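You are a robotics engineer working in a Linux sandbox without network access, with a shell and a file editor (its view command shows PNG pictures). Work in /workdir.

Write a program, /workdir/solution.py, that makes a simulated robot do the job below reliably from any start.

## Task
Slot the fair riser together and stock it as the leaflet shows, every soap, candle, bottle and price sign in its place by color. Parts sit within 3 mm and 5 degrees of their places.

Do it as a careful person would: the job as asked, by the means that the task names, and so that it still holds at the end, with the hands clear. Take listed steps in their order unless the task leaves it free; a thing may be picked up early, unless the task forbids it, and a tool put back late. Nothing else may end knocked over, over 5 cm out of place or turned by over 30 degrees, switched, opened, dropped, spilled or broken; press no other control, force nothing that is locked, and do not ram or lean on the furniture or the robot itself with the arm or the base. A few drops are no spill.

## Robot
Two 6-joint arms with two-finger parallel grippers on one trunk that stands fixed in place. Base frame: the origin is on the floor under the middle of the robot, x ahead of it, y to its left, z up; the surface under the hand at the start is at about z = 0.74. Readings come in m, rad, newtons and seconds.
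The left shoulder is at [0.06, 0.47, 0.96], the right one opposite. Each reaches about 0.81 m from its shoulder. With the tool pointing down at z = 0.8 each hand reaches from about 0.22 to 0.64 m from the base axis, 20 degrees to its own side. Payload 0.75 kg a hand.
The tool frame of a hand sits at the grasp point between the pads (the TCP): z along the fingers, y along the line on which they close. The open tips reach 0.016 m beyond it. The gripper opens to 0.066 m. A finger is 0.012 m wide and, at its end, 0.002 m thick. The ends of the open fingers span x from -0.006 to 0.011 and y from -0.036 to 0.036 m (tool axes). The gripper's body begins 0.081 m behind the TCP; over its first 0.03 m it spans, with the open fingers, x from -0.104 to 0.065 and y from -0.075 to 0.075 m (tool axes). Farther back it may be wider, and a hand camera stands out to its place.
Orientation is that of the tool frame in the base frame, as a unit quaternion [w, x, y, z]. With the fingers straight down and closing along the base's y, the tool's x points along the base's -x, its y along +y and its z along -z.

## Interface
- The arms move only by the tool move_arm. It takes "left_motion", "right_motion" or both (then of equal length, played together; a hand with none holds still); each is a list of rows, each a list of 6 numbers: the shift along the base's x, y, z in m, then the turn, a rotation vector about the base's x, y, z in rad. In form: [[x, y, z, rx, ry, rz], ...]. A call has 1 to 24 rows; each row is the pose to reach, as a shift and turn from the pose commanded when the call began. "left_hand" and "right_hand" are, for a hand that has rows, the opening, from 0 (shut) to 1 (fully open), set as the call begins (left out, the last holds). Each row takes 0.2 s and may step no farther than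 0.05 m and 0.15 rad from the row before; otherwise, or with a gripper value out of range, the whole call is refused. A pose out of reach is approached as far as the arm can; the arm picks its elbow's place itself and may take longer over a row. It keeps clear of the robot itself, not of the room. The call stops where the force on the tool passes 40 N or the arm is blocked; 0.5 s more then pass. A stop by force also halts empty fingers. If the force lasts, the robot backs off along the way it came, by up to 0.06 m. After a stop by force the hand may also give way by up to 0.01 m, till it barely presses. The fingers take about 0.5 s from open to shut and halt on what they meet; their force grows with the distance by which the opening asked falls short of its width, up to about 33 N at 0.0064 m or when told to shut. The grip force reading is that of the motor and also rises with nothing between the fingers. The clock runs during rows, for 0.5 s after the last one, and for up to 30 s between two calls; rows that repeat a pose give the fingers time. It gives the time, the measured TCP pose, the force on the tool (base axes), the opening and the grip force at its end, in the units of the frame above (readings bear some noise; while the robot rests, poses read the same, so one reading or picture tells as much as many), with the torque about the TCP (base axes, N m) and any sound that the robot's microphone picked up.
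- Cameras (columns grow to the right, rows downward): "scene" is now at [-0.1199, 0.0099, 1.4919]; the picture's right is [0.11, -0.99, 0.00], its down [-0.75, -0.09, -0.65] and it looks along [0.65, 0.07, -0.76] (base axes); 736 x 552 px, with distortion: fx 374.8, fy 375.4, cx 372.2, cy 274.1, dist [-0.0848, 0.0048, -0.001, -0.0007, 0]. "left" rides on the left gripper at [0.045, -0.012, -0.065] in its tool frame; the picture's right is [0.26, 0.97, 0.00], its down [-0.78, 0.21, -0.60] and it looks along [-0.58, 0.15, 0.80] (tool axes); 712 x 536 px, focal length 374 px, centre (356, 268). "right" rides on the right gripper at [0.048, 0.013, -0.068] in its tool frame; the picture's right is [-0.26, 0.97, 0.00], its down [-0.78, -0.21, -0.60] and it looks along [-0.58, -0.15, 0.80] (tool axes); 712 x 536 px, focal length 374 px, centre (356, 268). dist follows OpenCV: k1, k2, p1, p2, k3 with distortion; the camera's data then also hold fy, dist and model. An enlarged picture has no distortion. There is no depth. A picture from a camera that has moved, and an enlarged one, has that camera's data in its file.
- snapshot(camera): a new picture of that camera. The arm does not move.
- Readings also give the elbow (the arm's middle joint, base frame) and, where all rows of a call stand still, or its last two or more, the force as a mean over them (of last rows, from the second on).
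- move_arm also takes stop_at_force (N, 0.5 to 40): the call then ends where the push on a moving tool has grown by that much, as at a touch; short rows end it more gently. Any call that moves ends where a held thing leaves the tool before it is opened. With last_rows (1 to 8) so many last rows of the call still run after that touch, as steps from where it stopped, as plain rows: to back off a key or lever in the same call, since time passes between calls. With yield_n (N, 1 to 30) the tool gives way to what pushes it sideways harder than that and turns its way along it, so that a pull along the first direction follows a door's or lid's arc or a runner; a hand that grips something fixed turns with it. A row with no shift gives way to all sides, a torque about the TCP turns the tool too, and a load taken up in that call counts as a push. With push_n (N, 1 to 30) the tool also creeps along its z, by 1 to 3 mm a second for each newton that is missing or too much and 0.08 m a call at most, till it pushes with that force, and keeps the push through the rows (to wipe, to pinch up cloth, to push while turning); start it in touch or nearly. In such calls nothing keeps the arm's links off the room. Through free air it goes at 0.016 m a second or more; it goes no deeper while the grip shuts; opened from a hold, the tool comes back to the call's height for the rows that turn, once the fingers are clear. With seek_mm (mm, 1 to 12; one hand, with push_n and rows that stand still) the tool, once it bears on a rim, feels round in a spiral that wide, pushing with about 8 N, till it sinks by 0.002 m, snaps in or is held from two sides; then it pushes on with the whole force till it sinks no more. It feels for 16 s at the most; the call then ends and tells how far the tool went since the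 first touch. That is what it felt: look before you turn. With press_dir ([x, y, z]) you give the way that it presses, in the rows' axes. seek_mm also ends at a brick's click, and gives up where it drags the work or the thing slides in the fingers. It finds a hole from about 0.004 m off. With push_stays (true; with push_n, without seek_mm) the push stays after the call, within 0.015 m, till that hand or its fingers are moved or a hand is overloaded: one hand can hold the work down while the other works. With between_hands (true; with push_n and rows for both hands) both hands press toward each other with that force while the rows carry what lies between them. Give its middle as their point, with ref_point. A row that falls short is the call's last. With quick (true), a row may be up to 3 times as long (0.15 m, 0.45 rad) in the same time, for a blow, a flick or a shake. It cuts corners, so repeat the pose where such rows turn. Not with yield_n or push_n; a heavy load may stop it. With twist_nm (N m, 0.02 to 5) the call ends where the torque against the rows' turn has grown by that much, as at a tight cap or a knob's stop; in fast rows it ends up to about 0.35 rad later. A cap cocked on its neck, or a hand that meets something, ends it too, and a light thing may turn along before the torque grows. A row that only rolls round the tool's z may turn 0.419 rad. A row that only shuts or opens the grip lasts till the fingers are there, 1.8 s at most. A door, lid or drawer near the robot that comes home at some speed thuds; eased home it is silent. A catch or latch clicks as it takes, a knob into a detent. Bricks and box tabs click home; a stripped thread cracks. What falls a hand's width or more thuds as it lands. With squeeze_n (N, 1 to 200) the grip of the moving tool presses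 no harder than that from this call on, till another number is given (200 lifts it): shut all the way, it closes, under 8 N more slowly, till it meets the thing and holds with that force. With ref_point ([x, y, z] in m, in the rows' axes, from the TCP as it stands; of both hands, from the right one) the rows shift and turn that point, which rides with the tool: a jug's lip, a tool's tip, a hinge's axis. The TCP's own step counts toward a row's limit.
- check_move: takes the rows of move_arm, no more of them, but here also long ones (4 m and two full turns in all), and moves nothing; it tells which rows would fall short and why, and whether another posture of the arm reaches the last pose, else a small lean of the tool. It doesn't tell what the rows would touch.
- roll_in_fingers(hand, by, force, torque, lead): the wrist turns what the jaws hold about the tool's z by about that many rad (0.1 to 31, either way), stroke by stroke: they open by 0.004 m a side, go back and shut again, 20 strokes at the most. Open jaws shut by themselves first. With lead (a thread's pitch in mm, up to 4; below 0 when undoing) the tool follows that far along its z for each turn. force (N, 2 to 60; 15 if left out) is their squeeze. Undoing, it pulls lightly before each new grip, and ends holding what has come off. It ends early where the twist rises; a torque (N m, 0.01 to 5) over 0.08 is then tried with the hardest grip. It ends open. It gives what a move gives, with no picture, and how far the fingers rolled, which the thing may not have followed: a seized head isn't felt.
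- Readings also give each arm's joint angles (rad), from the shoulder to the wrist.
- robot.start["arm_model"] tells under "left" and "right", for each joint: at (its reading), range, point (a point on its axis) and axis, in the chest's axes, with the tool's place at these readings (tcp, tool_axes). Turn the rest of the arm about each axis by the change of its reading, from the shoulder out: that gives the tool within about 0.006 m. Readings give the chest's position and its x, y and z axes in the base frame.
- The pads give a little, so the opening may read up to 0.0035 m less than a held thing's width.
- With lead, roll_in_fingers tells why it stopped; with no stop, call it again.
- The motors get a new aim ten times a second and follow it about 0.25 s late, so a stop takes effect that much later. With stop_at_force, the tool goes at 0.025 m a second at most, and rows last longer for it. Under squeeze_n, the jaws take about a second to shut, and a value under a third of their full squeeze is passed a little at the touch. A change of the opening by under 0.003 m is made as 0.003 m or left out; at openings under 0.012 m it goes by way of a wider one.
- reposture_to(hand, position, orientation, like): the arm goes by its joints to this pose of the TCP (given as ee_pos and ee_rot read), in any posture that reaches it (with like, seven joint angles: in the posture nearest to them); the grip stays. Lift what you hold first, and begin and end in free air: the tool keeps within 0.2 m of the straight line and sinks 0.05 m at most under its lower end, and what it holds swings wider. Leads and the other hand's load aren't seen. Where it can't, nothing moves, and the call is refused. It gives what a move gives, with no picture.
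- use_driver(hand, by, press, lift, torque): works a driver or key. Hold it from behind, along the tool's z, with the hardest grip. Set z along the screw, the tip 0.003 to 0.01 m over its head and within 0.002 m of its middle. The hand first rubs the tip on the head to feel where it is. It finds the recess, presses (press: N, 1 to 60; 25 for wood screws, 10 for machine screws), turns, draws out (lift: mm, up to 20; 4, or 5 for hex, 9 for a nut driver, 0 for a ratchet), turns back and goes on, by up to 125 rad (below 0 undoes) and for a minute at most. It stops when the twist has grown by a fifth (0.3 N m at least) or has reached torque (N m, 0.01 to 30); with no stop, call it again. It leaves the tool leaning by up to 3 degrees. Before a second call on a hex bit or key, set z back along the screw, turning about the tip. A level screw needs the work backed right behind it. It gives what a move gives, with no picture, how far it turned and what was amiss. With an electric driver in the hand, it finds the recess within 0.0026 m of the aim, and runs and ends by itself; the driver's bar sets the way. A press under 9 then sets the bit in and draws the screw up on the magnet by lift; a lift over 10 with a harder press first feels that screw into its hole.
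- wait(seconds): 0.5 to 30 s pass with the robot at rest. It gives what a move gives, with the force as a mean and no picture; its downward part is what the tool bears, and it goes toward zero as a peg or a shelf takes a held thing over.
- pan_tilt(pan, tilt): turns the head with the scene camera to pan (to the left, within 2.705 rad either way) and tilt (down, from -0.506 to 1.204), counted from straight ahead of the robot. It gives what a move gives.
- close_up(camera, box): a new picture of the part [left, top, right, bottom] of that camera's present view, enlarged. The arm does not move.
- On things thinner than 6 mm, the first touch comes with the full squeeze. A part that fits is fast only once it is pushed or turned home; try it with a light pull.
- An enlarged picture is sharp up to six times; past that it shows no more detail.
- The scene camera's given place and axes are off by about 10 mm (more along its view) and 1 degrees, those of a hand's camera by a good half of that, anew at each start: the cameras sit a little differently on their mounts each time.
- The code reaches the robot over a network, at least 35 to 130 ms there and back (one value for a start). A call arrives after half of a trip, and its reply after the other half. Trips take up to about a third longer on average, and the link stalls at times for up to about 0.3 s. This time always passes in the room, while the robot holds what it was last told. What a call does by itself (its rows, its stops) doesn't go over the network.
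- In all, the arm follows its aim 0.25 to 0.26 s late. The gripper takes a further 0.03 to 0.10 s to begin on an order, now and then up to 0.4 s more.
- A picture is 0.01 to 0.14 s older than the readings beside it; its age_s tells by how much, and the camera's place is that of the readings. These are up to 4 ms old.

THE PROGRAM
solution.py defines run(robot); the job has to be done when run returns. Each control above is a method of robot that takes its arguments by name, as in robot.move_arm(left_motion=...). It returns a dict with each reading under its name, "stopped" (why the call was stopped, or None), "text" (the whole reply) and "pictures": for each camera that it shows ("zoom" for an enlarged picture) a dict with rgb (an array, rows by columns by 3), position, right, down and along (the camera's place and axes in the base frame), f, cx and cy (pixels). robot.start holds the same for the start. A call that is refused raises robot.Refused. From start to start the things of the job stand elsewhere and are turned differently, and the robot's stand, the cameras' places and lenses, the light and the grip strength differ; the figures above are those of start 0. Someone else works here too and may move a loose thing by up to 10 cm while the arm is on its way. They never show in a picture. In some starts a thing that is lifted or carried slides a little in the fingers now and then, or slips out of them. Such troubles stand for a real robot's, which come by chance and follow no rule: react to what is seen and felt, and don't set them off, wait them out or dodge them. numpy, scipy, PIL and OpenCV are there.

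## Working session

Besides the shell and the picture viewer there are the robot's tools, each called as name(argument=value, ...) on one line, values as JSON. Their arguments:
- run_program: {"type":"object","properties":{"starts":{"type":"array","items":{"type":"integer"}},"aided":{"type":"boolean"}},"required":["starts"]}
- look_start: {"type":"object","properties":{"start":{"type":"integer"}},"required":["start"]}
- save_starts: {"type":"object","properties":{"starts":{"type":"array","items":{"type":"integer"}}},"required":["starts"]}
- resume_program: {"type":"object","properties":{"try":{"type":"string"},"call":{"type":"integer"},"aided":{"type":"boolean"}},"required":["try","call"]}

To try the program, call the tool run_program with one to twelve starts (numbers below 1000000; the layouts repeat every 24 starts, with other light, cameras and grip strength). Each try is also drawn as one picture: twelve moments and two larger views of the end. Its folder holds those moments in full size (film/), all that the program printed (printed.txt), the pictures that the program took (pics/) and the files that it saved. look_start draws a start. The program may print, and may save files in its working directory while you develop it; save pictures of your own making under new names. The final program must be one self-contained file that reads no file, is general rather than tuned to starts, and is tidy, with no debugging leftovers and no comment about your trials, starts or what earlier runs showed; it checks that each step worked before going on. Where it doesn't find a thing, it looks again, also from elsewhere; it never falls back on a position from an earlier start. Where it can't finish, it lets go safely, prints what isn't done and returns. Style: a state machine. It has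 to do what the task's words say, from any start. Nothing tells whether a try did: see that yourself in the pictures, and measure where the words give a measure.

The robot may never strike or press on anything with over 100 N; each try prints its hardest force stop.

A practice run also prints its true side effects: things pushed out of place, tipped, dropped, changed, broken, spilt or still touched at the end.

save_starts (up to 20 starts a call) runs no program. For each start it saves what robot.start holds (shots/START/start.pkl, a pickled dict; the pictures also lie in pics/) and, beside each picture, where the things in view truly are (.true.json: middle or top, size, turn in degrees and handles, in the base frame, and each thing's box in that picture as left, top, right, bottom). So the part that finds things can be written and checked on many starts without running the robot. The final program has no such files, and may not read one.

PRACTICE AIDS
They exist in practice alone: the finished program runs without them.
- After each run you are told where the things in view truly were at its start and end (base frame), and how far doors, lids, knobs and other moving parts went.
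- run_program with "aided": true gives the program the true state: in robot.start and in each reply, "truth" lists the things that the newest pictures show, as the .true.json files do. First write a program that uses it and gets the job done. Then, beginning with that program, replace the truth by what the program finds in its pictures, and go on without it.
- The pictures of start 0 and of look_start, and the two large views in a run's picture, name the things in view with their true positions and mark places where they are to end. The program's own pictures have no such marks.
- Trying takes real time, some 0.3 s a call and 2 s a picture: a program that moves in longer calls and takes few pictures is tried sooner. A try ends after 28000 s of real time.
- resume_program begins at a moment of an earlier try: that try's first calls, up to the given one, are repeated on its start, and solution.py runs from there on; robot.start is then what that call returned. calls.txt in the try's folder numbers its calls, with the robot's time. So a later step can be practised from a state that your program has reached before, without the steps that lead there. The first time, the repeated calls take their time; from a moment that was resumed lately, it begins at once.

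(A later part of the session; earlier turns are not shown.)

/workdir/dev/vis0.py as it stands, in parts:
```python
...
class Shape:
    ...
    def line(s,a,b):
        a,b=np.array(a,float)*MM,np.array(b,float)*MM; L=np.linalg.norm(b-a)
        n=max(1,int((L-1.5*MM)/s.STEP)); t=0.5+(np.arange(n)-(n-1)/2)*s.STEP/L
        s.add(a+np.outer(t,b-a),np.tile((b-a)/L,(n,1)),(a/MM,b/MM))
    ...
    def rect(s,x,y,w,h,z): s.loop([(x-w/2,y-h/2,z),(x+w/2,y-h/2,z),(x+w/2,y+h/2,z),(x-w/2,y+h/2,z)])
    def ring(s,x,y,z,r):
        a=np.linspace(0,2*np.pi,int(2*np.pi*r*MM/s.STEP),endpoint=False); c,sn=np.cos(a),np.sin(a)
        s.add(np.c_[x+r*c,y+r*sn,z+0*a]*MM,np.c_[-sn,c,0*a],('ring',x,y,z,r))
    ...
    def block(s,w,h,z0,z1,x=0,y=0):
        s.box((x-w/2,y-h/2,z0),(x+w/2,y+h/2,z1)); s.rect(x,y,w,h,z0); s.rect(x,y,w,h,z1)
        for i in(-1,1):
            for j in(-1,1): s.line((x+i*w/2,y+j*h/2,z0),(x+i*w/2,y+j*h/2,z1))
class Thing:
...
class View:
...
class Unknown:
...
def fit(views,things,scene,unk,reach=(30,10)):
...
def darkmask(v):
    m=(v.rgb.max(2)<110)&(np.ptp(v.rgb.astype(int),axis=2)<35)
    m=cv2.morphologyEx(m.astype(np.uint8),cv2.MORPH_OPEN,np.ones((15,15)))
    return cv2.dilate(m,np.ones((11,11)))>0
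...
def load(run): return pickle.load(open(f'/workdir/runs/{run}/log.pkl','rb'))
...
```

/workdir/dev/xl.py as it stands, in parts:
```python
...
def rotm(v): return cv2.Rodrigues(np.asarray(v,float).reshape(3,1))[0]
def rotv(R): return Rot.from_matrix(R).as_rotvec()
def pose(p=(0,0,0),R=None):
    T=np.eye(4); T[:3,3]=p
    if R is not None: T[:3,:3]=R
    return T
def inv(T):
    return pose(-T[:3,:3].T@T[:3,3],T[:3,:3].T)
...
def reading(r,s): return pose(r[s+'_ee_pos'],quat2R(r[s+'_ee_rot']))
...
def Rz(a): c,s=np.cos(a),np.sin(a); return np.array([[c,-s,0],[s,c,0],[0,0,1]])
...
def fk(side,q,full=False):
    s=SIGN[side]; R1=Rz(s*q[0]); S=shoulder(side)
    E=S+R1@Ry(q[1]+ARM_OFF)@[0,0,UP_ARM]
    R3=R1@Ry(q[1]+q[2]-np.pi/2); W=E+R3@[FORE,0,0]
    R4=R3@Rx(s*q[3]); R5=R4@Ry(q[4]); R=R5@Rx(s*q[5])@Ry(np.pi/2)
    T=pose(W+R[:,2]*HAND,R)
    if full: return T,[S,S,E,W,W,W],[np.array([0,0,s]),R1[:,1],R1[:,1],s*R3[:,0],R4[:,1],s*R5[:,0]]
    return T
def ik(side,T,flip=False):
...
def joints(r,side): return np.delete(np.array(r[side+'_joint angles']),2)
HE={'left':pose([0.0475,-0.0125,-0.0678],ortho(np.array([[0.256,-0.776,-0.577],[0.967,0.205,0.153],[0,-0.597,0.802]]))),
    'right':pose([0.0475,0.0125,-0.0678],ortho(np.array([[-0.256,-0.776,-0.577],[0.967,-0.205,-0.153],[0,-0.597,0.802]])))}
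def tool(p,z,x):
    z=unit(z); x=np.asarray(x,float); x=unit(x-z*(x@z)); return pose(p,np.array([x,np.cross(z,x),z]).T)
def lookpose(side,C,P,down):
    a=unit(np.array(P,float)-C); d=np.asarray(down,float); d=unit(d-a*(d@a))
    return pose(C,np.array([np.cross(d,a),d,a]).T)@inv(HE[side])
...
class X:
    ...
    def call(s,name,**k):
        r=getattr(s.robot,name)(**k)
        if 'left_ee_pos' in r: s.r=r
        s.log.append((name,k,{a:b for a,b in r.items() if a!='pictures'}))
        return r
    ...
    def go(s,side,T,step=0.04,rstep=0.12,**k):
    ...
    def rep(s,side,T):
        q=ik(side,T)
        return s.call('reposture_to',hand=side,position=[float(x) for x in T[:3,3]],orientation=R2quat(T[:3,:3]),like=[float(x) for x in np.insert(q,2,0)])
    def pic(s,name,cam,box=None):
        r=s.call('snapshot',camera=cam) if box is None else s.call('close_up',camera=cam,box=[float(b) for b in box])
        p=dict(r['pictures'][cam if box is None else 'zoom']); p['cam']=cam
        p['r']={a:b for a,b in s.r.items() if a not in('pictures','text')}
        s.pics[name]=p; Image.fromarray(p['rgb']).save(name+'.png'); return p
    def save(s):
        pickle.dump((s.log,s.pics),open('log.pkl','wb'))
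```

```bash
cd /workdir/dev; cat > e5.py <<'E'
import sys,time; sys.path.insert(0,'/workdir/dev')
from xl import *
def run(robot):
    x=X(robot); t0=time.time()
    b=[t for t in robot.start['truth'] if t['name']=='riser base'][0]['centre']
    print(robot.start['truth'][0])
    rng=np.random.default_rng(1)
    try:
        x.pic('open','left')
        k=0
        while k<36:
            P=np.array([b[0]+rng.uniform(-.1,.06),b[1]+rng.uniform(0.1,.33),.76])
            az=rng.uniform(-1.9,1.2); el=rng.uniform(0.8,1.5); d=rng.uniform(.17,.27)
            a=np.array([np.cos(az)*np.cos(el),np.sin(az)*np.cos(el),-np.sin(el)])
            T=lookpose('left',P-a*d,P,[np.cos(az),np.sin(az),0]); q=ik('left',T)
            if q is None or q[2]<0.6 or q[4]<0.35 or q[4]>2 or abs(q[3])>1.3 or abs(q[5])>2.6 or T[2,3]<0.84 or T[2,2]>-.7 or (T[:3,3]-.2*T[:3,2])[0]>b[0]+.06: continue
            x.go('left',T)
            if k%2: x.go('left',T)
            x.pic('c%d'%k,'left'); k+=1
        print('real',time.time()-t0)
        T=tool([b[0]-0.03,b[1]+0.17,0.86],[0.1,-0.15,-1],[0,1,0]); x.go('left',T); x.go('left',T); x.go('left',T)
        x.pic('s0','left'); k=1
        for ax in range(3):
            for st in [1,1,1,1,-1,-1,-1,-1,-1,-1,1,1]:
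                r=[0.]*6; r[ax]=st*0.001
                x.call('move_arm',left_motion=[r]); x.pic('s%d'%k,'left'); k+=1
        for i in range(3):
            x.call('wait',seconds=5); x.pic('s%d'%k,'left'); k+=1
        print('real',time.time()-t0)
    finally: x.save()
E
cp e5.py ../solution.py
```

```text
(no output)
```

run_program(starts=[0,3,15], aided=true)

```text
start 0: the program ran to its end; ended at 179 s after 173 calls; force stops 0; side effects: none; picture: runs/008_start0/film.png
truly, at the start (base frame, m): riser base middle [0.5, 0.096, 0.756], turned -90.0 degrees; stepped side middle [0.468, -0.164, 0.861], turned 0.0 degrees; stepped side middle [0.468, -0.201, 0.861], turned 0.0 degrees; front rail middle [0.465, -0.094, 0.762], turned 0.0 degrees; header sign middle [0.465, -0.128, 0.777], turned 0.0 degrees; soap shelf middle [0.465, 0.394, 0.755], turned 0.0 degrees; pink guest soap middle [0.296, 0.039, 0.77], turned 25.0 degrees; green guest soap middle [0.325, 0.181, 0.77], turned -90.0 degrees; purple guest soap middle [0.311, 0.114, 0.77], turned 144.0 degrees; pink price sign middle [0.349, -0.259, 0.771], turned -90.0 degrees; candle shelf middle [0.431, 0.501, 0.755], turned -9.0 degrees; yellow travel candle middle [0.487, -0.317, 0.766], turned -90.0 degrees; red travel candle middle [0.534, -0.403, 0.757], turned 14.0 degrees; teal travel candle middle [0.402, -0.386, 0.757], turned 162.0 degrees; yellow price sign middle [0.313, -0.259, 0.771], turned -90.0 degrees; bottle shelf middle [0.465, 0.306, 0.755], turned 0.0 degrees
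truly, at the end (base frame, m): riser base middle [0.5, 0.096, 0.756], turned -90.0 degrees; stepped side middle [0.468, -0.164, 0.861], turned 0.0 degrees; stepped side middle [0.468, -0.201, 0.861], turned 0.0 degrees; front rail middle [0.465, -0.094, 0.762], turned 0.0 degrees; header sign middle [0.465, -0.128, 0.777], turned 0.0 degrees; soap shelf middle [0.465, 0.394, 0.755], turned 0.0 degrees; pink guest soap middle [0.296, 0.039, 0.77], turned 25.0 degrees; green guest soap middle [0.325, 0.181, 0.77], turned -90.0 degrees; purple guest soap middle [0.311, 0.114, 0.77], turned 144.0 degrees; pink price sign middle [0.349, -0.259, 0.771], turned -90.0 degrees; candle shelf middle [0.431, 0.501, 0.755], turned -9.0 degrees; yellow travel candle middle [0.487, -0.317, 0.766], turned -90.0 degrees; red travel candle middle [0.534, -0.403, 0.757], turned 14.0 degrees; teal travel candle middle [0.402, -0.386, 0.757], turned 162.0 degrees; yellow price sign middle [0.313, -0.259, 0.771], turned -90.0 degrees; bottle shelf middle [0.465, 0.306, 0.755], turned 0.0 degrees
{'name': 'riser base', 'centre': [0.5, 0.096, 0.756], 'size': [0.31, 0.255, 0.014], 'yaw': -90.0, 'tilt': 0, 'foot_top_z': [0.749, 0.763]}
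real 175.74407744407654
real 299.44777393341064

start 3: the program ran to its end; ended at 170 s after 173 calls; force stops 0; side effects: none; picture: runs/008_start3/film.png
truly, at the start (base frame, m): riser base middle [0.499, 0.196, 0.756], turned -90.0 degrees; stepped side middle [0.468, -0.064, 0.861], turned 0.0 degrees; stepped side middle [0.468, -0.101, 0.861], turned 0.0 degrees; front rail middle [0.465, 0.006, 0.762], turned 0.0 degrees; header sign middle [0.465, -0.028, 0.777], turned 0.0 degrees; soap shelf middle [0.465, 0.494, 0.755], turned 0.0 degrees; pink guest soap middle [0.325, 0.111, 0.77], turned -90.0 degrees; green guest soap middle [0.311, 0.305, 0.77], turned 44.0 degrees; purple guest soap middle [0.305, 0.245, 0.77], turned 92.0 degrees; pink price sign middle [0.349, -0.159, 0.771], turned -90.0 degrees; candle shelf middle [0.465, 0.582, 0.755], turned 0.0 degrees; yellow travel candle middle [0.487, -0.217, 0.766], turned -90.0 degrees; red travel candle middle [0.549, -0.289, 0.757], turned -88.0 degrees; teal travel candle middle [0.408, -0.261, 0.762], turned 137.0 degrees; yellow price sign middle [0.313, -0.159, 0.771], turned -90.0 degrees; bottle shelf middle [0.465, 0.406, 0.755], turned 0.0 degrees
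truly, at the end (base frame, m): riser base middle [0.499, 0.196, 0.756], turned -90.0 degrees; stepped side middle [0.468, -0.064, 0.861], turned 0.0 degrees; stepped side middle [0.468, -0.101, 0.861], turned 0.0 degrees; front rail middle [0.465, 0.006, 0.762], turned 0.0 degrees; header sign middle [0.465, -0.028, 0.777], turned 0.0 degrees; soap shelf middle [0.465, 0.494, 0.755], turned 0.0 degrees; pink guest soap middle [0.325, 0.111, 0.77], turned -90.0 degrees; green guest soap middle [0.311, 0.305, 0.77], turned 44.0 degrees; purple guest soap middle [0.305, 0.245, 0.77], turned 92.0 degrees; pink price sign middle [0.349, -0.159, 0.771], turned -90.0 degrees; candle shelf middle [0.465, 0.582, 0.755], turned 0.0 degrees; yellow travel candle middle [0.487, -0.217, 0.766], turned -90.0 degrees; red travel candle middle [0.549, -0.289, 0.757], turned -88.0 degrees; teal travel candle middle [0.408, -0.261, 0.762], turned 137.0 degrees; yellow price sign middle [0.313, -0.159, 0.771], turned -90.0 degrees; bottle shelf middle [0.465, 0.406, 0.755], turned 0.0 degrees
{'name': 'riser base', 'centre': [0.499, 0.196, 0.756], 'size': [0.31, 0.255, 0.014], 'yaw': -90.0, 'tilt': 0, 'foot_top_z': [0.749, 0.763]}
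real 170.17812776565552
real 290.2422788143158

start 15: the program ran to its end; ended at 163 s after 173 calls; force stops 0; side effects: none; picture: runs/008_start15/film.png
truly, at the start (base frame, m): riser base middle [0.5, 0.146, 0.756], turned -90.0 degrees; stepped side middle [0.468, -0.114, 0.861], turned 0.0 degrees; stepped side middle [0.468, -0.151, 0.861], turned 0.0 degrees; front rail middle [0.465, -0.044, 0.762], turned 0.0 degrees; header sign middle [0.465, -0.078, 0.777], turned 0.0 degrees; soap shelf middle [0.465, 0.444, 0.755], turned 0.0 degrees; pink guest soap middle [0.325, 0.061, 0.77], turned -90.0 degrees; green guest soap middle [0.314, 0.282, 0.77], turned -19.0 degrees; purple guest soap middle [0.304, 0.191, 0.77], turned 166.0 degrees; pink price sign middle [0.349, -0.209, 0.771], turned -90.0 degrees; candle shelf middle [0.465, 0.532, 0.755], turned 0.0 degrees; yellow travel candle middle [0.477, -0.305, 0.763], turned -133.0 degrees; red travel candle middle [0.557, -0.282, 0.766], turned -7.0 degrees; teal travel candle middle [0.401, -0.309, 0.762], turned -84.0 degrees; yellow price sign middle [0.313, -0.209, 0.771], turned -90.0 degrees; bottle shelf middle [0.465, 0.356, 0.755], turned 0.0 degrees
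truly, at the end (base frame, m): riser base middle [0.5, 0.146, 0.756], turned -90.0 degrees; stepped side middle [0.468, -0.114, 0.861], turned 0.0 degrees; stepped side middle [0.468, -0.151, 0.861], turned 0.0 degrees; front rail middle [0.465, -0.044, 0.762], turned 0.0 degrees; header sign middle [0.465, -0.078, 0.777], turned 0.0 degrees; soap shelf middle [0.465, 0.444, 0.755], turned 0.0 degrees; pink guest soap middle [0.325, 0.061, 0.77], turned -90.0 degrees; green guest soap middle [0.314, 0.282, 0.77], turned -19.0 degrees; purple guest soap middle [0.304, 0.191, 0.77], turned 166.0 degrees; pink price sign middle [0.349, -0.209, 0.771], turned -90.0 degrees; candle shelf middle [0.465, 0.532, 0.755], turned 0.0 degrees; yellow travel candle middle [0.477, -0.305, 0.763], turned -133.0 degrees; red travel candle middle [0.557, -0.282, 0.766], turned -7.0 degrees; teal travel candle middle [0.401, -0.309, 0.762], turned -84.0 degrees; yellow price sign middle [0.313, -0.209, 0.771], turned -90.0 degrees; bottle shelf middle [0.465, 0.356, 0.755], turned 0.0 degrees
{'name': 'riser base', 'centre': [0.5, 0.146, 0.756], 'size': [0.31, 0.255, 0.014], 'yaw': -90.0, 'tilt': 0, 'foot_top_z': [0.749, 0.763]}
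real 166.51840353012085
real 277.90304255485535
```

```bash
ls /workdir/runs
```

```text
002_start1
004_start0
005_start0
006_start0
007_start0
008_start0
008_start15
008_start3
```

```bash
cd /workdir/dev; cat >> vis0.py <<'E'
FV=dict(A=(7.97,0.47,16),B=(-1.92,0.26,15.65),C=(8.04,2.27,16),D=(14.4,15.29,-15),E=(-16.14,4.14,-25),F=(13.9,3.82,-15))
def fingers(w):
    S=Shape()
    for sg in(-1,1):
        for k in('CD','BE','AB','AF'): S.line(*[(FV[c][0],sg*(FV[c][1]+w/2),FV[c][2]) for c in k])
    return S
def handeye(p,h,w=66):
    v=View(p,HE[h].copy()); u=Unknown([v],v.pose[:3,3],[.006]*3+[.012]*3); r=fit([v],[Thing('f',fingers(w),np.eye(4))],[],[u],(90,40,15)); return v.pose
def shelf(kind):
    s=Shape(); s.block(310,58,0,12)
    for x in(-136,136): s.rect(x,0,9.2,25.2,12)
    s.rect(96,0,44,6.2,12)
    for x in(-95,-32,31):
        if kind=='soap': s.rect(x,0,48.2,22.2,12)
        else: s.ring(x,0,12,{'bottle':19.3,'candle':23.35}[kind])
    return s
base=Shape(); base.block(255,310,0,14)
for y in(-136,136): base.rect(-3,y,141.2,9.2,14)
def truth(st):
    th={}
    for t in json.load(open(f'/workdir/shots/{st%24}/pics/000_scene.true.json'))['things']: th.setdefault(t['name'],[]).append(t)
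    return th
def tpose(t,dyaw=0): return pose([t['centre'][0],t['centre'][1],t['foot_top_z'][0]],Rz(np.radians(t['yaw']+dyaw)))
E
cat > k1.py <<'E'
from vis0 import *
out={}
for st in (0,3,15):
    log,pics=load(f'008_start{st}'); tr=truth(st)
    th=[Thing(k,shelf(k),tpose(tr[k+' shelf'][0])) for k in('soap','bottle','candle')]+[Thing('base',base,tpose(tr['riser base'][0],90))]
    H=handeye(pics['open'],'left'); D=[]
    for n,p in pics.items():
        if n=='open': continue
        R=reading(p['r'],'left'); v=View(p,R@H); v.mask=darkmask(v)
        u=Unknown([v],R[:3,3],[.008]*3+[.045]*3); r=fit([v],th,th,[u],(60,25,10))
        D.append(dict(n=n,R=R,T=v.pose@inv(H),q=joints(p['r'],'left'),score=r['score'],F=p['r']['left_contact_force'],t=p['r']['time']))
        if st==0 and n[0]=='c' and int(n[1:])<14: print(n,'%.2f'%r['score'],(u.d[:3]*1000).round(1),np.degrees(u.d[3:]).round(2),D[-1]['q'],D[-1]['F'])
    out[st]=D
pickle.dump(out,open('/tmp/k1.pkl','wb'))
for st in(0,3):
  S=[d for d in out[st] if d['n'][0]=='s']
  for d in S: print(d['n'],'%.1f'%d['t'],((d['R'][:3,3]-S[0]['R'][:3,3])*1000).round(1),((d['T'][:3,3]-S[0]['T'][:3,3])*1000).round(2),np.degrees(rotv(d['T'][:3,:3]@S[0]['T'][:3,:3].T)).round(2),((d['q']-S[0]['q'])*1000).round(),d['F'])
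  break
E
python3 k1.py
```

```text
c0 0.71 [ 0.5 -0.8 -2.4] [-0.85  0.2  -1.84] [ 0.316  0.49   1.569 -0.471  1.368 -1.22 ] [2.1, -0.9, 4.1]
c1 0.78 [-0.4 -0.9 -2.2] [-0.94 -0.8  -1.28] [ 0.22   0.445  1.73  -0.108  1.203 -0.62 ] [13.6, -2.4, -4.1]
c2 0.78 [-0.2 -0.3 -2.2] [-1.27 -0.35 -1.4 ] [ 0.363  0.719  1.138 -0.192  1.641 -0.742] [-15.8, 5.2, -1.0]
c3 0.81 [-0.5 -1.9 -0.9] [-0.9  -1.05 -1.23] [ 0.518  0.37   1.798  0.     0.976 -0.393] [11.8, -6.5, -3.0]
c4 0.79 [ 0.7 -0.5 -1.1] [-0.52 -0.86 -1.41] [ 0.113  0.257  1.782  0.037  1.114 -1.192] [1.0, -0.3, -7.4]
c5 0.84 [ 0.2 -1.4 -2. ] [-1.39 -0.82 -0.61] [0.49  0.691 1.087 0.201 1.717 0.255] [1.1, -1.8, 3.4]
c6 0.84 [-0.  -1.6 -0.8] [-1.39 -0.96 -1.17] [ 0.49   0.829  1.031  0.058  1.487 -0.028] [-14.9, 8.7, 1.7]
c7 0.84 [ 0.  -0.4 -1.1] [-0.45 -1.07 -1.39] [ 0.202  0.148  1.934  0.01   1.11  -0.129] [12.2, -2.7, -2.5]
c8 0.89 [ 0.1 -1.6 -0.3] [-0.84 -0.92 -1.26] [ 0.571  0.188  1.902 -0.052  1.047  0.768] [-8.4, 4.8, 0.2]
c9 0.79 [-0.3 -1.  -4. ] [-1.11 -0.22 -1.66] [ 0.312  0.62   1.396 -0.365  1.396 -1.147] [10.8, -3.7, 0.3]
c10 0.79 [ 0.1 -0.1 -2.1] [-0.36 -1.23 -0.74] [0.082 0.34  1.777 0.333 1.407 0.473] [13.3, -1.6, -1.9]
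c11 0.85 [-1.2 -1.6 -1.3] [-1.28 -1.15 -0.96] [0.576 0.522 1.319 0.234 1.59  0.396] [-12.2, 9.0, -1.2]
c12 0.88 [-1.3 -0.7 -1. ] [-1.32 -1.1  -0.84] [0.48  0.518 1.323 0.225 1.682 0.283] [15.0, -8.7, -2.2]
c13 0.87 [ 0.1 -1.1  0. ] [-0.85 -1.14 -1.04] [0.511 0.237 1.847 0.175 1.087 1.042] [5.5, -3.2, 2.3]
s0 118.0 [0. 0. 0.] [0. 0. 0.] [0. 0. 0.] [0. 0. 0. 0. 0. 0.] [-10.1, 4.6, 0.8]
s1 119.2 [ 1.6 -0.6 -0.2] [ 1.03 -0.47 -0.32] [ 0.01 -0.02 -0.01] [ 0.  3. -5. -2.  0.  2.] [-10.4, 5.9, 0.6]
s2 120.4 [ 2.9 -1.3  0.1] [ 2.3  -1.14 -0.49] [ 0.   -0.03 -0.02] [  0.   7. -12.  -2.   4.   2.] [-11.3, 4.9, 0.4]
s3 121.5 [ 3.4 -1.6  0.2] [ 2.7  -1.35 -0.11] [-0.01 -0.03 -0.04] [  0.   8. -15.  -2.   6.   2.] [-10.1, 5.4, -0.4]
s4 122.7 [ 4.5 -1.9 -0.2] [ 3.8  -1.86 -0.4 ] [-0.   -0.01 -0.05] [  0.  14. -21.  -2.   7.   2.] [-11.5, 5.6, 0.2]
s5 123.9 [ 4.7 -2.  -0.1] [ 3.96 -1.92 -0.31] [-0.01 -0.03 -0.05] [  0.  14. -21.  -2.   7.   2.] [-6.7, 2.3, 0.3]
s6 125.0 [ 4.8 -2.  -0.1] [ 4.04 -1.94 -0.31] [-0.   -0.02 -0.06] [  0.  14. -22.  -2.   7.   2.] [-1.5, 1.5, 1.8]
s7 126.2 [ 4.7 -1.9 -0.2] [ 3.94 -1.92 -0.41] [ 0.01 -0.02 -0.05] [  0.  14. -21.  -2.   7.   2.] [2.8, -1.1, 1.2]
s8 127.4 [ 4.5 -1.9 -0.3] [ 3.76 -1.85 -0.61] [ 0.02  0.02 -0.06] [  0.  14. -21.  -2.   7.   2.] [6.5, -2.4, 0.7]
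s9 128.5 [ 2.5 -1.  -2.2] [ 1.85 -1.   -2.61] [ 0.15  0.28 -0.06] [  0.  14. -14.  -2.   6.   2.] [8.4, -2.5, 0.6]
s10 129.7 [ 1.8 -1.3 -3.1] [ 1.03 -1.11 -3.14] [ 0.18  0.36 -0.07] [  1.  14. -10.  -2.   4.   4.] [8.2, -3.7, -0.6]
s11 130.8 [ 1.7 -1.3 -3.2] [ 0.93 -1.1  -3.2 ] [ 0.19  0.38 -0.07] [  1.  14. -10.  -2.   4.   4.] [3.2, 0.2, -0.3]
s12 132.0 [ 1.7 -1.3 -3.1] [ 0.88 -1.12 -3.17] [ 0.18  0.36 -0.07] [  1.  14. -10.  -2.   4.   4.] [-0.2, 0.2, -0.9]
s13 133.2 [ 1.7 -1.4 -3. ] [ 0.93 -1.14 -3.08] [ 0.18  0.35 -0.07] [  1.  14. -10.  -2.   4.   4.] [1.5, -0.7, -0.3]
s14 134.4 [ 1.7 -1.4 -3. ] [ 0.94 -1.11 -3.08] [ 0.18  0.34 -0.11] [  1.  14. -10.  -2.   4.   4.] [3.7, -1.9, 0.7]
s15 135.6 [ 1.7 -1.3 -3.1] [ 0.9  -1.04 -3.11] [ 0.18  0.34 -0.1 ] [  1.  14. -10.  -2.   4.   4.] [3.9, -1.5, 0.5]
s16 136.8 [ 1.9 -0.5 -2.8] [ 1.23 -0.24 -3.16] [ 0.21  0.31 -0.22] [  0.  12. -10.  -2.   4.   0.] [6.1, -3.1, -0.3]
s17 138.0 [ 2.   0.  -2.9] [ 1.21  0.03 -3.22] [ 0.22  0.3  -0.19] [  0.  12. -10.  -2.   4.  -2.] [3.4, -2.3, 0.0]
s18 139.2 [ 2.   0.  -2.9] [ 1.2   0.06 -3.22] [ 0.21  0.3  -0.18] [ 0. 12. -8. -2.  4. -2.] [1.9, -0.9, -0.2]
s19 140.3 [ 2.1  0.  -2.8] [ 1.24  0.04 -3.19] [ 0.21  0.29 -0.18] [ 0. 12. -8. -2.  4. -2.] [-1.2, -0.3, -0.6]
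s20 141.5 [ 2.1  0.  -2.8] [ 1.34 -0.02 -3.09] [ 0.19  0.29 -0.1 ] [  0.  12. -10.  -2.   4.   0.] [-4.1, 3.1, -0.2]
s21 142.7 [ 1.5 -1.3 -2.8] [ 0.92 -1.16 -2.98] [ 0.16  0.3  -0.05] [  1.  12. -10.  -2.   4.   4.] [-2.1, 1.3, -1.3]
s22 143.9 [ 1.3 -2.1 -2.2] [ 0.84 -1.76 -2.86] [ 0.14  0.3  -0.01] [  3.  12. -10.  -2.   4.   5.] [-6.7, 2.9, -0.9]
s23 145.1 [ 1.5 -2.2 -2.1] [ 1.   -1.88 -2.71] [ 0.13  0.27 -0.02] [  3.  12. -12.  -2.   4.   5.] [-4.8, 2.9, -0.1]
s24 146.2 [ 1.6 -2.3 -2. ] [ 1.09 -1.94 -2.62] [ 0.13  0.26 -0.02] [  3.  12. -12.  -2.   4.   5.] [-0.3, 0.0, -1.2]
s25 147.4 [ 1.6 -2.3 -1.9] [ 1.14 -1.94 -2.56] [ 0.13  0.25 -0.02] [  3.  12. -12.  -2.   4.   5.] [-0.6, 0.0, -1.8]
s26 148.6 [ 1.1 -2.1 -1.9] [ 0.63 -1.75 -2.54] [ 0.19  0.41 -0.04] [  3.  12. -12.  -2.   7.   5.] [-4.2, 1.5, -1.8]
s27 149.8 [ 0.9 -2.  -1.8] [ 0.37 -1.68 -2.44] [ 0.22  0.5  -0.06] [  3.  12. -12.  -3.   9.   5.] [-0.7, -0.1, -2.6]
s28 150.9 [ 0.6 -1.8 -2.1] [-0.13 -1.5  -2.33] [ 0.28  0.63 -0.08] [  3.  12. -12.  -3.  11.   5.] [0.7, 0.0, -4.7]
s29 152.3 [ 0.6 -1.8 -1.8] [-0.04 -1.54 -2.06] [ 0.28  0.62 -0.09] [  3.  12. -14.  -3.  13.   5.] [0.0, 0.6, -2.1]
s30 153.5 [ 0.7 -1.8 -1.6] [ 0.08 -1.59 -1.91] [ 0.27  0.59 -0.09] [  3.  12. -14.  -3.  13.   5.] [0.1, -0.5, -2.1]
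s31 154.7 [ 1.1 -1.9 -1.6] [ 0.45 -1.72 -1.75] [ 0.24  0.49 -0.08] [  3.  12. -14.  -3.  11.   5.] [0.0, 0.1, 0.6]
s32 155.8 [ 1.7 -2.1 -1.4] [ 1.11 -1.96 -1.64] [ 0.16  0.29 -0.06] [  3.  12. -14.  -3.   7.   5.] [2.8, -1.2, 1.9]
s33 157.0 [ 2.1 -2.2 -1.4] [ 1.51 -2.07 -1.61] [ 0.12  0.2  -0.05] [  3.  12. -14.  -3.   6.   5.] [0.7, -0.7, 1.4]
s34 158.2 [ 2.8 -2.6 -1.2] [ 2.13 -2.28 -1.61] [ 0.05 -0.   -0.02] [  3.  12. -14.  -3.   2.   5.] [3.4, -1.9, 2.2]
s35 159.3 [ 2.7 -2.6 -1.4] [ 2.05 -2.24 -1.71] [ 0.06  0.01 -0.02] [  3.  12. -14.  -3.   2.   5.] [-0.3, 0.1, 1.2]
s36 160.5 [ 2.7 -2.6 -1.4] [ 2.03 -2.23 -1.75] [ 0.06  0.02 -0.02] [  3.  12. -14.  -3.   2.   5.] [-1.2, 0.7, -0.2]
s37 166.5 [ 2.6 -2.5 -1.4] [ 1.95 -2.19 -1.77] [ 0.07  0.05 -0.03] [  3.  12. -14.  -3.   2.   5.] [-0.4, 0.7, 1.0]
s38 172.4 [ 2.5 -2.5 -1.5] [ 1.89 -2.16 -1.79] [ 0.09  0.08 -0.03] [  3.  12. -14.  -3.   2.   5.] [-0.3, 0.1, -0.5]
s39 178.4 [ 2.4 -2.4 -1.5] [ 1.84 -2.13 -1.82] [ 0.09  0.11 -0.04] [  3.  12. -14.  -3.   4.   5.] [0.0, 0.3, 0.0]
```

```bash
cd /workdir/dev; cat > k2.py <<'E'
from vis0 import *
out=pickle.load(open('/tmp/k1.pkl','rb'))
def jac(side,q):
    T,P,A=fk(side,q,True); return np.array([np.r_[np.cross(a,T[:3,3]-p),a] for p,a in zip(P,A)]).T
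def grav(side,q):
    T,P,A=fk(side,q,True); S,E,W=P[0],P[2],P[3]
    ms=[(1,0.8,(S+E)/2+0.15*(E-S)),(2,0.75,E+0.55*(W-E)),(5,0.7,W+0.085*T[:3,2]-0.01*T[:3,0])]
    return np.array([sum(m*9.81*np.cross(c-P[j],[0,0,-1])@A[j] for last,m,c in ms if j<=last) for j in range(6)])
for st,D in out.items():
    D=[d for d in D if d['n'][0]=='c' and d['score']>0.55]
    print('start',st,len(D))
    E=[];G=[]
    for d in D:
        q=ik('left',d['R']); e=np.r_[d['T'][:3,3]-d['R'][:3,3],rotv(d['T'][:3,:3]@d['R'][:3,:3].T)]
        d['J']=jac('left',q); d['e']=e; d['g']=grav('left',q); E.append(np.linalg.solve(d['J'],e)); G.append(d['g'])
    E=np.array(E);G=np.array(G)
    print(' joint err mean',E.mean(0)*1000,'sd',E.std(0)*1000)
    print(' cart err mean',np.mean([d['e'] for d in D],0)*1000,'sd',np.std([d['e'] for d in D],0)*1000)
    W=np.array([1,1,1,.15,.15,.15])
    def cols(d,kind):
        R=d['R'][:3,:3]; p=d['R'][:3,3]; c=[]
        c.append(np.vstack([np.eye(3),np.zeros((3,3))]))
        c.append(np.r_[np.cross([0,0,1],p),0,0,1][:,None])
        if 'j' in kind: c.append(d['J'])
        if 't' in kind: c.append(np.block([[R,np.zeros((3,3))],[np.zeros((3,3)),R]]))
        if 'g' in kind: c.append((d['J']*d['g'])[:,1:])
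        if 'b' in kind: c.append((d['J']*np.tanh(d['g']/0.03))[:,3:])
        if 's' in kind: c.append(d['J']*d['q'])
        return np.hstack(c)*W[:,None]
    for kind in ['j','jt','jtg','jtgb','jtgbs']:
        A=np.vstack([cols(d,kind) for d in D]); y=np.concatenate([d['e']*W for d in D])
        x=np.linalg.solve(A.T@A+np.eye(A.shape[1])*(.0003/.02)**2,A.T@y); r=(y-A@x).reshape(-1,6)/W
        print(' ',kind,'res',(r.std(0)*1000).round(2), '' if kind not in('jt','jtgb') else (x*1000).round(1))
# friction
for st in (0,3):
    log,pics=load(f'008_start{st}'); S=pickle.load(open(f'../shots/{st}/start.pkl','rb')); C=reading(S,'left'); rows=[]
    for name,k,r in log:
        if name!='move_arm': continue
        d=np.array(k['left_motion'][-1]); C=pose(C[:3,3]+d[:3],rotm(d[3:])@C[:3,:3]); R=reading(r,'left'); q=ik('left',R)
        e=ik('left',C)-q; tau=jac('left',q).T@np.r_[r['left_contact_force'],r['left_ft_torque']]
        rows.append(np.r_[e,tau,grav('left',q)])
    rows=np.array(rows)
    for j in range(6):
        A=np.c_[rows[:,j],np.ones(len(rows))]; x=np.linalg.lstsq(A,rows[:,6+j],rcond=None)[0]
        print(st,'joint',j,'kp %.1f off %.1f mrad res %.3f'%(x[0],-x[1]/x[0]*1000,(A@x-rows[:,6+j]).std()),'err pct',np.percentile(rows[:,j]*1000,[2,10,25,50,75,90,98]).round(1))
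E
python3 k2.py
```

```text
start 0 36
 joint err mean [ -0.0302 -10.4738  19.607    5.4418 -29.4744 -24.8531] sd [1.5436 3.8596 5.6342 2.1812 4.7499 3.0267]
 cart err mean [ -0.1099  -0.9688  -1.2479 -15.7727 -14.7611 -20.8558] sd [0.5341 0.5775 0.9194 5.9454 7.5688 5.289 ]
  j res [0.45 0.37 0.57 2.55 3.31 2.01] 
  jt res [0.41 0.31 0.59 2.43 3.03 1.92] [ -2.5   1.3   1.6   0.    1.2  -1.3   5.2   4.3 -23.9 -11.7  -0.4   0.1   1.3   1.8  -1.1  11.7]
  jtg res [0.44 0.33 0.52 2.35 2.7  1.89] 
  jtgb res [0.44 0.32 0.52 2.35 2.71 1.83] [ -2.9   1.8   2.2  -0.4   1.8   2.9  16.5   4.4 -25.  -11.   -0.3   0.2   1.3   1.7  -1.1  11.   -0.3  -4.4   1.9  -3.4  -0.3  -0.   -0.3  -5.2]
  jtgbs res [0.39 0.31 0.5  2.36 2.56 1.62] 
start 3 36
 joint err mean [ 15.3577   4.0335  -2.7252 -39.1994   3.2395  14.7935] sd [1.2624 2.0903 3.6054 2.2673 3.7796 2.4493]
 cart err mean [  0.3471   1.0398  -0.7022  35.9293  -1.7746 -20.0315] sd [1.379  0.6251 1.5147 2.8586 7.4438 2.8917]
  j res [0.36 0.26 0.32 1.77 1.98 1.66] 
  jt res [0.3  0.21 0.31 1.31 1.98 1.53] [ -1.7  -0.5   0.7  -6.4   7.2  -1.5   3.5 -38.7   1.2   6.4  -0.1   0.1   1.3   0.4   2.   -6.4]
  jtg res [0.3  0.2  0.3  1.32 1.89 1.54] 
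  jtgb res [0.3  0.2  0.3  1.3  1.91 1.54] [ -1.5  -0.5   0.3  -6.4   7.1  -4.4   0.3 -38.7   1.9   6.3  -0.1   0.    1.3   0.5   1.9  -6.3   0.3   1.4  -3.    3.4   0.1   0.4  -0.2   1. ]
  jtgbs res [0.28 0.19 0.3  1.25 1.83 1.38] 
start 15 36
 joint err mean [-1.1913  4.2078 -3.989   0.552   5.5633 -6.7301] sd [1.1235 1.8967 2.526  1.435  2.566  1.8651]
 cart err mean [ 0.0624  0.3817 -0.4941  0.1893  5.7288 -4.7301] sd [0.3161 0.3689 0.2896 2.3785 2.2887 1.91  ]
  j res [0.28 0.27 0.21 1.8  1.38 1.22] 
  jt res [0.21 0.18 0.23 1.35 1.1  1.  ] [ 0.6 -0.2  0.2  0.1 -0.4  0.9 -2.9 -0.9  7.3 -2.8 -0.2  0.1  1.3  2.3  0.3  2.8]
  jtg res [0.22 0.18 0.22 1.35 1.06 1.  ] 
  jtgb res [0.22 0.18 0.22 1.34 1.07 1.  ] [ 0.5 -0.1  0.   0.1 -0.3  0.5 -0.3 -0.9  7.2 -2.6 -0.1  0.1  1.2  2.2  0.3  2.6  0.  -0.9  1.8 -1.8 -0.1 -0.3 -0.1 -1.3]
  jtgbs res [0.21 0.18 0.21 1.33 1.06 0.97] 
0 joint 0 kp -11.8 off 9.2 mrad res 0.420 err pct [-4.3 -0.1  4.6  7.2  8.6 10.7 12. ]
0 joint 1 kp 11.1 off -38.0 mrad res 0.806 err pct [-26.3 -16.5  -9.9  -4.7   4.6  16.5  18.8]
0 joint 2 kp -134.7 off 4.8 mrad res 2.326 err pct [-27.7 -20.6  -3.1   6.8  13.5  18.9  25.6]
0 joint 3 kp -1.0 off -22.9 mrad res 0.177 err pct [-26.6 -24.  -22.3 -21.  -10.7  -2.8   7.3]
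0 joint 4 kp 23.7 off -28.4 mrad res 1.844 err pct [-47.1 -43.8 -40.8 -33.8  -6.9   1.   11.7]
0 joint 5 kp 0.7 off 5.8 mrad res 0.032 err pct [-11.3  -2.5   6.7  17.5  21.4  24.2  31.3]
3 joint 0 kp -10.4 off 6.4 mrad res 0.340 err pct [-8.  -2.4  1.1  5.1  7.7  9.7 11. ]
3 joint 1 kp -5.5 off 36.0 mrad res 0.621 err pct [-24.1 -16.3 -10.5  -6.9   2.5  13.1  19.6]
3 joint 2 kp -107.8 off 6.3 mrad res 1.872 err pct [-18.2 -13.4  -1.8   7.8  14.4  16.3  21.2]
3 joint 3 kp -2.3 off -18.5 mrad res 0.165 err pct [-26.7 -24.6 -19.9 -16.6 -11.7   0.4   8.5]
3 joint 4 kp 12.7 off -25.3 mrad res 1.366 err pct [-42.2 -39.1 -36.5 -27.3  -7.2   1.1   9.9]
3 joint 5 kp 0.1 off -50.4 mrad res 0.038 err pct [-11.5  -7.    4.6  15.5  18.5  21.4  27.2]
```

```bash
cd /workdir/dev; cat > e6.py <<'E'
import sys,time; sys.path.insert(0,'/workdir/dev')
from vis0 import *
def rows(C,Ts): return [[float(a) for a in np.r_[T[:3,3]-C[:3,3],rotv(T[:3,:3]@C[:3,:3].T)]] for T in Ts]
def run(robot):
    x=X(robot); x.pic('open','left'); out=[]
    try:
        for k,T in enumerate([tool([0.47,0.27,0.87],[0.1,-0.15,-1],[0,1,0]),tool([0.56,0.12,0.90],[0.45,-0.3,-1],[-1,0.5,0]),tool([0.33,0.35,0.87],[0,0,-1],[-1,0,0])]):
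            x.rep('left',T); q0=ik('left',T); C=fk('left',q0)
            seq=np.r_[np.arange(0,40,5),np.arange(40,-40,-5),np.arange(-40,40,5)]*1e-3
            for a in seq:
                q=q0+a*np.array([.5,1,-1,1,1,1]); N=fk('left',q)
                x.call('move_arm',left_motion=rows(C,[N])); C=N
                out.append((k,q,joints(x.r,'left'),ik('left',x.T('left'))))
        pickle.dump(out,open('tri.pkl','wb'))
    finally: x.save()
E
cp e6.py ../solution.py
```

```text
(no output)
```

run_program(starts=[0,4])

```text
start 0: the program ran to its end; ended at 110 s after 124 calls; force stops 0; side effects: none; picture: runs/009_start0/film.png
truly, at the start (base frame, m): riser base middle [0.5, 0.096, 0.756], turned -90.0 degrees; stepped side middle [0.468, -0.164, 0.861], turned 0.0 degrees; stepped side middle [0.468, -0.201, 0.861], turned 0.0 degrees; front rail middle [0.465, -0.094, 0.762], turned 0.0 degrees; header sign middle [0.465, -0.128, 0.777], turned 0.0 degrees; soap shelf middle [0.465, 0.394, 0.755], turned 0.0 degrees; pink guest soap middle [0.296, 0.039, 0.77], turned 25.0 degrees; green guest soap middle [0.325, 0.181, 0.77], turned -90.0 degrees; purple guest soap middle [0.311, 0.114, 0.77], turned 144.0 degrees; pink price sign middle [0.349, -0.259, 0.771], turned -90.0 degrees; candle shelf middle [0.431, 0.501, 0.755], turned -9.0 degrees; yellow travel candle middle [0.487, -0.317, 0.766], turned -90.0 degrees; red travel candle middle [0.534, -0.403, 0.757], turned 14.0 degrees; teal travel candle middle [0.402, -0.386, 0.757], turned 162.0 degrees; yellow price sign middle [0.313, -0.259, 0.771], turned -90.0 degrees; bottle shelf middle [0.465, 0.306, 0.755], turned 0.0 degrees
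truly, at the end (base frame, m): riser base middle [0.5, 0.096, 0.756], turned -90.0 degrees; stepped side middle [0.468, -0.164, 0.861], turned 0.0 degrees; stepped side middle [0.468, -0.201, 0.861], turned 0.0 degrees; front rail middle [0.465, -0.094, 0.762], turned 0.0 degrees; header sign middle [0.465, -0.128, 0.777], turned 0.0 degrees; soap shelf middle [0.465, 0.394, 0.755], turned 0.0 degrees; pink guest soap middle [0.296, 0.039, 0.77], turned 25.0 degrees; green guest soap middle [0.325, 0.181, 0.77], turned -90.0 degrees; purple guest soap middle [0.311, 0.114, 0.77], turned 144.0 degrees; pink price sign middle [0.349, -0.259, 0.771], turned -90.0 degrees; candle shelf middle [0.431, 0.501, 0.755], turned -9.0 degrees; yellow travel candle middle [0.487, -0.317, 0.766], turned -90.0 degrees; red travel candle middle [0.534, -0.403, 0.757], turned 14.0 degrees; teal travel candle middle [0.402, -0.386, 0.757], turned 162.0 degrees; yellow price sign middle [0.313, -0.259, 0.771], turned -90.0 degrees; bottle shelf middle [0.465, 0.306, 0.755], turned 0.0 degrees

start 4: the program ran to its end; ended at 100 s after 124 calls; force stops 0; side effects: none; picture: runs/009_start4/film.png
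truly, at the start (base frame, m): riser base middle [0.5, 0.096, 0.756], turned -90.0 degrees; stepped side middle [0.468, -0.164, 0.861], turned 0.0 degrees; stepped side middle [0.468, -0.201, 0.861], turned 0.0 degrees; front rail middle [0.465, -0.094, 0.762], turned 0.0 degrees; header sign middle [0.465, -0.128, 0.777], turned 0.0 degrees; soap shelf middle [0.465, 0.394, 0.755], turned 0.0 degrees; pink guest soap middle [0.325, 0.011, 0.77], turned -90.0 degrees; green guest soap middle [0.325, 0.181, 0.77], turned -90.0 degrees; purple guest soap middle [0.279, 0.106, 0.766], turned 3.0 degrees; pink price sign middle [0.349, -0.259, 0.771], turned -90.0 degrees; candle shelf middle [0.465, 0.482, 0.755], turned 0.0 degrees; yellow travel candle middle [0.462, -0.343, 0.766], turned -110.0 degrees; red travel candle middle [0.532, -0.393, 0.757], turned -12.0 degrees; teal travel candle middle [0.383, -0.358, 0.762], turned 175.0 degrees; yellow price sign middle [0.313, -0.259, 0.771], turned -90.0 degrees; bottle shelf middle [0.465, 0.306, 0.755], turned 0.0 degrees
truly, at the end (base frame, m): riser base middle [0.5, 0.096, 0.756], turned -90.0 degrees; stepped side middle [0.468, -0.164, 0.861], turned 0.0 degrees; stepped side middle [0.468, -0.201, 0.861], turned 0.0 degrees; front rail middle [0.465, -0.094, 0.762], turned 0.0 degrees; header sign middle [0.465, -0.128, 0.777], turned 0.0 degrees; soap shelf middle [0.465, 0.394, 0.755], turned 0.0 degrees; pink guest soap middle [0.325, 0.011, 0.77], turned -90.0 degrees; green guest soap middle [0.325, 0.181, 0.77], turned -90.0 degrees; purple guest soap middle [0.279, 0.106, 0.766], turned 3.0 degrees; pink price sign middle [0.349, -0.259, 0.771], turned -90.0 degrees; candle shelf middle [0.465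, 0.482, 0.755], turned 0.0 degrees; yellow travel candle middle [0.462, -0.343, 0.766], turned -110.0 degrees; red travel candle middle [0.532, -0.393, 0.757], turned -12.0 degrees; teal travel candle middle [0.383, -0.358, 0.762], turned 175.0 degrees; yellow price sign middle [0.313, -0.259, 0.771], turned -90.0 degrees; bottle shelf middle [0.465, 0.306, 0.755], turned 0.0 degrees
```

```bash
cd /workdir/dev; cat > k3.py <<'E'
from vis0 import *
for st in (0,4):
    out=pickle.load(open(f'../runs/009_start{st}/tri.pkl','rb'))
    for k in range(3):
        O=[o for o in out if o[0]==k]; E=np.array([o[1]-o[2] for o in O])*1000
        print(st,k,O[0][1]); 
        if k==1 and st==0:
            for j in range(6): print(j,E[:,j].round().astype(int).tolist())
        up=E[-4:].mean(0); dn=E[21:25].mean(0); print('   half band',(abs(up-dn)/2).round(1),'centre',((up+dn)/2).round(1))
E
python3 k3.py
```

```text
0 0 [ 0.4119  0.3773  1.7181  0.1228  0.8993 -1.2357]
   half band [ 2.9 13.9  9.5  0.6  4.6  2.6] centre [ -0.5 -19.6  -5.4   1.1  -0.5  -1.6]
0 1 [ 0.6149  0.6459  1.2219 -0.0182  0.7783  0.1778]
0 [2, 4, 6, 2, 4, 2, 2, 2, 3, 0, -2, -5, -3, -5, 0, -3, -3, -2, -4, -6, -6, -4, -4, -5, -2, 0, 3, 3, 5, -2, 1, 3, 1, 3, 2, 4, 4, 2, 3, 2]
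1 [-8, -7, -5, -6, -8, -8, -8, -7, -7, -14, -19, -24, -29, -32, -37, -38, -42, -40, -41, -43, -42, -40, -38, -38, -38, -33, -28, -21, -16, -11, -8, -7, -7, -9, -7, -7, -8, -10, -8, -7]
2 [-10, -15, -18, -18, -18, -16, -16, -17, -17, -9, -4, 1, 6, 6, 1, -1, 2, 2, 2, 3, 3, 1, -1, -3, -5, -10, -15, -18, -18, -18, -19, -16, -15, -13, -17, -16, -14, -13, -14, -17]
3 [-4, -4, -5, 0, 4, 4, 5, 3, 1, 0, -2, 2, -1, 4, -6, 1, -4, -2, 0, 2, 4, -1, -1, -1, -4, 1, 8, -3, -3, 7, 5, 5, 8, 4, 2, 2, 4, 5, 5, 7]
4 [-7, -1, 3, 2, 6, 2, 3, 5, 5, -9, -12, -10, -15, -13, -8, -2, -7, -9, -7, -8, -8, -6, -4, -2, 0, 1, 4, 6, 4, 0, 4, 2, 1, 1, 3, 2, 0, 0, 0, 3]
5 [5, 7, 12, 1, 4, 8, -1, 4, 7, -2, 0, -3, -4, -9, 5, 0, -2, 5, 0, -5, -10, -1, -4, -7, 4, -2, 1, 6, 10, -6, 2, 7, -5, 0, 1, 6, 8, -3, 2, 2]
   half band [ 3.2 15.1  6.2  3.5  1.9  2.1] centre [ -0.3 -23.5  -8.4   1.5  -0.9  -0.1]
0 2 [0.4182 0.0101 2.2451 0.     0.8863 0.4182]
   half band [ 3.3 11.   9.6  1.4  6.1  3.6] centre [ -1.  -11.6  -6.    1.1  -0.5  -0.7]
4 0 [ 0.4119  0.3773  1.7181  0.1228  0.8993 -1.2357]
   half band [ 1.6 14.8 10.7  2.3  6.1  1.1] centre [  0.2 -17.9  -7.7   2.5   1.   -0.6]
4 1 [ 0.6149  0.6459  1.2219 -0.0182  0.7783  0.1778]
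   half band [ 3.9 16.1  6.9  3.6  3.9  3.1] centre [ -0.5 -23.7  -6.7   0.4  -2.4  -0.8]
4 2 [0.4182 0.0101 2.2451 0.     0.8863 0.4182]
   half band [2.  7.9 9.1 4.6 4.6 1.3] centre [ -0.8 -11.5  -6.    0.4  -0.8   0.7]
```

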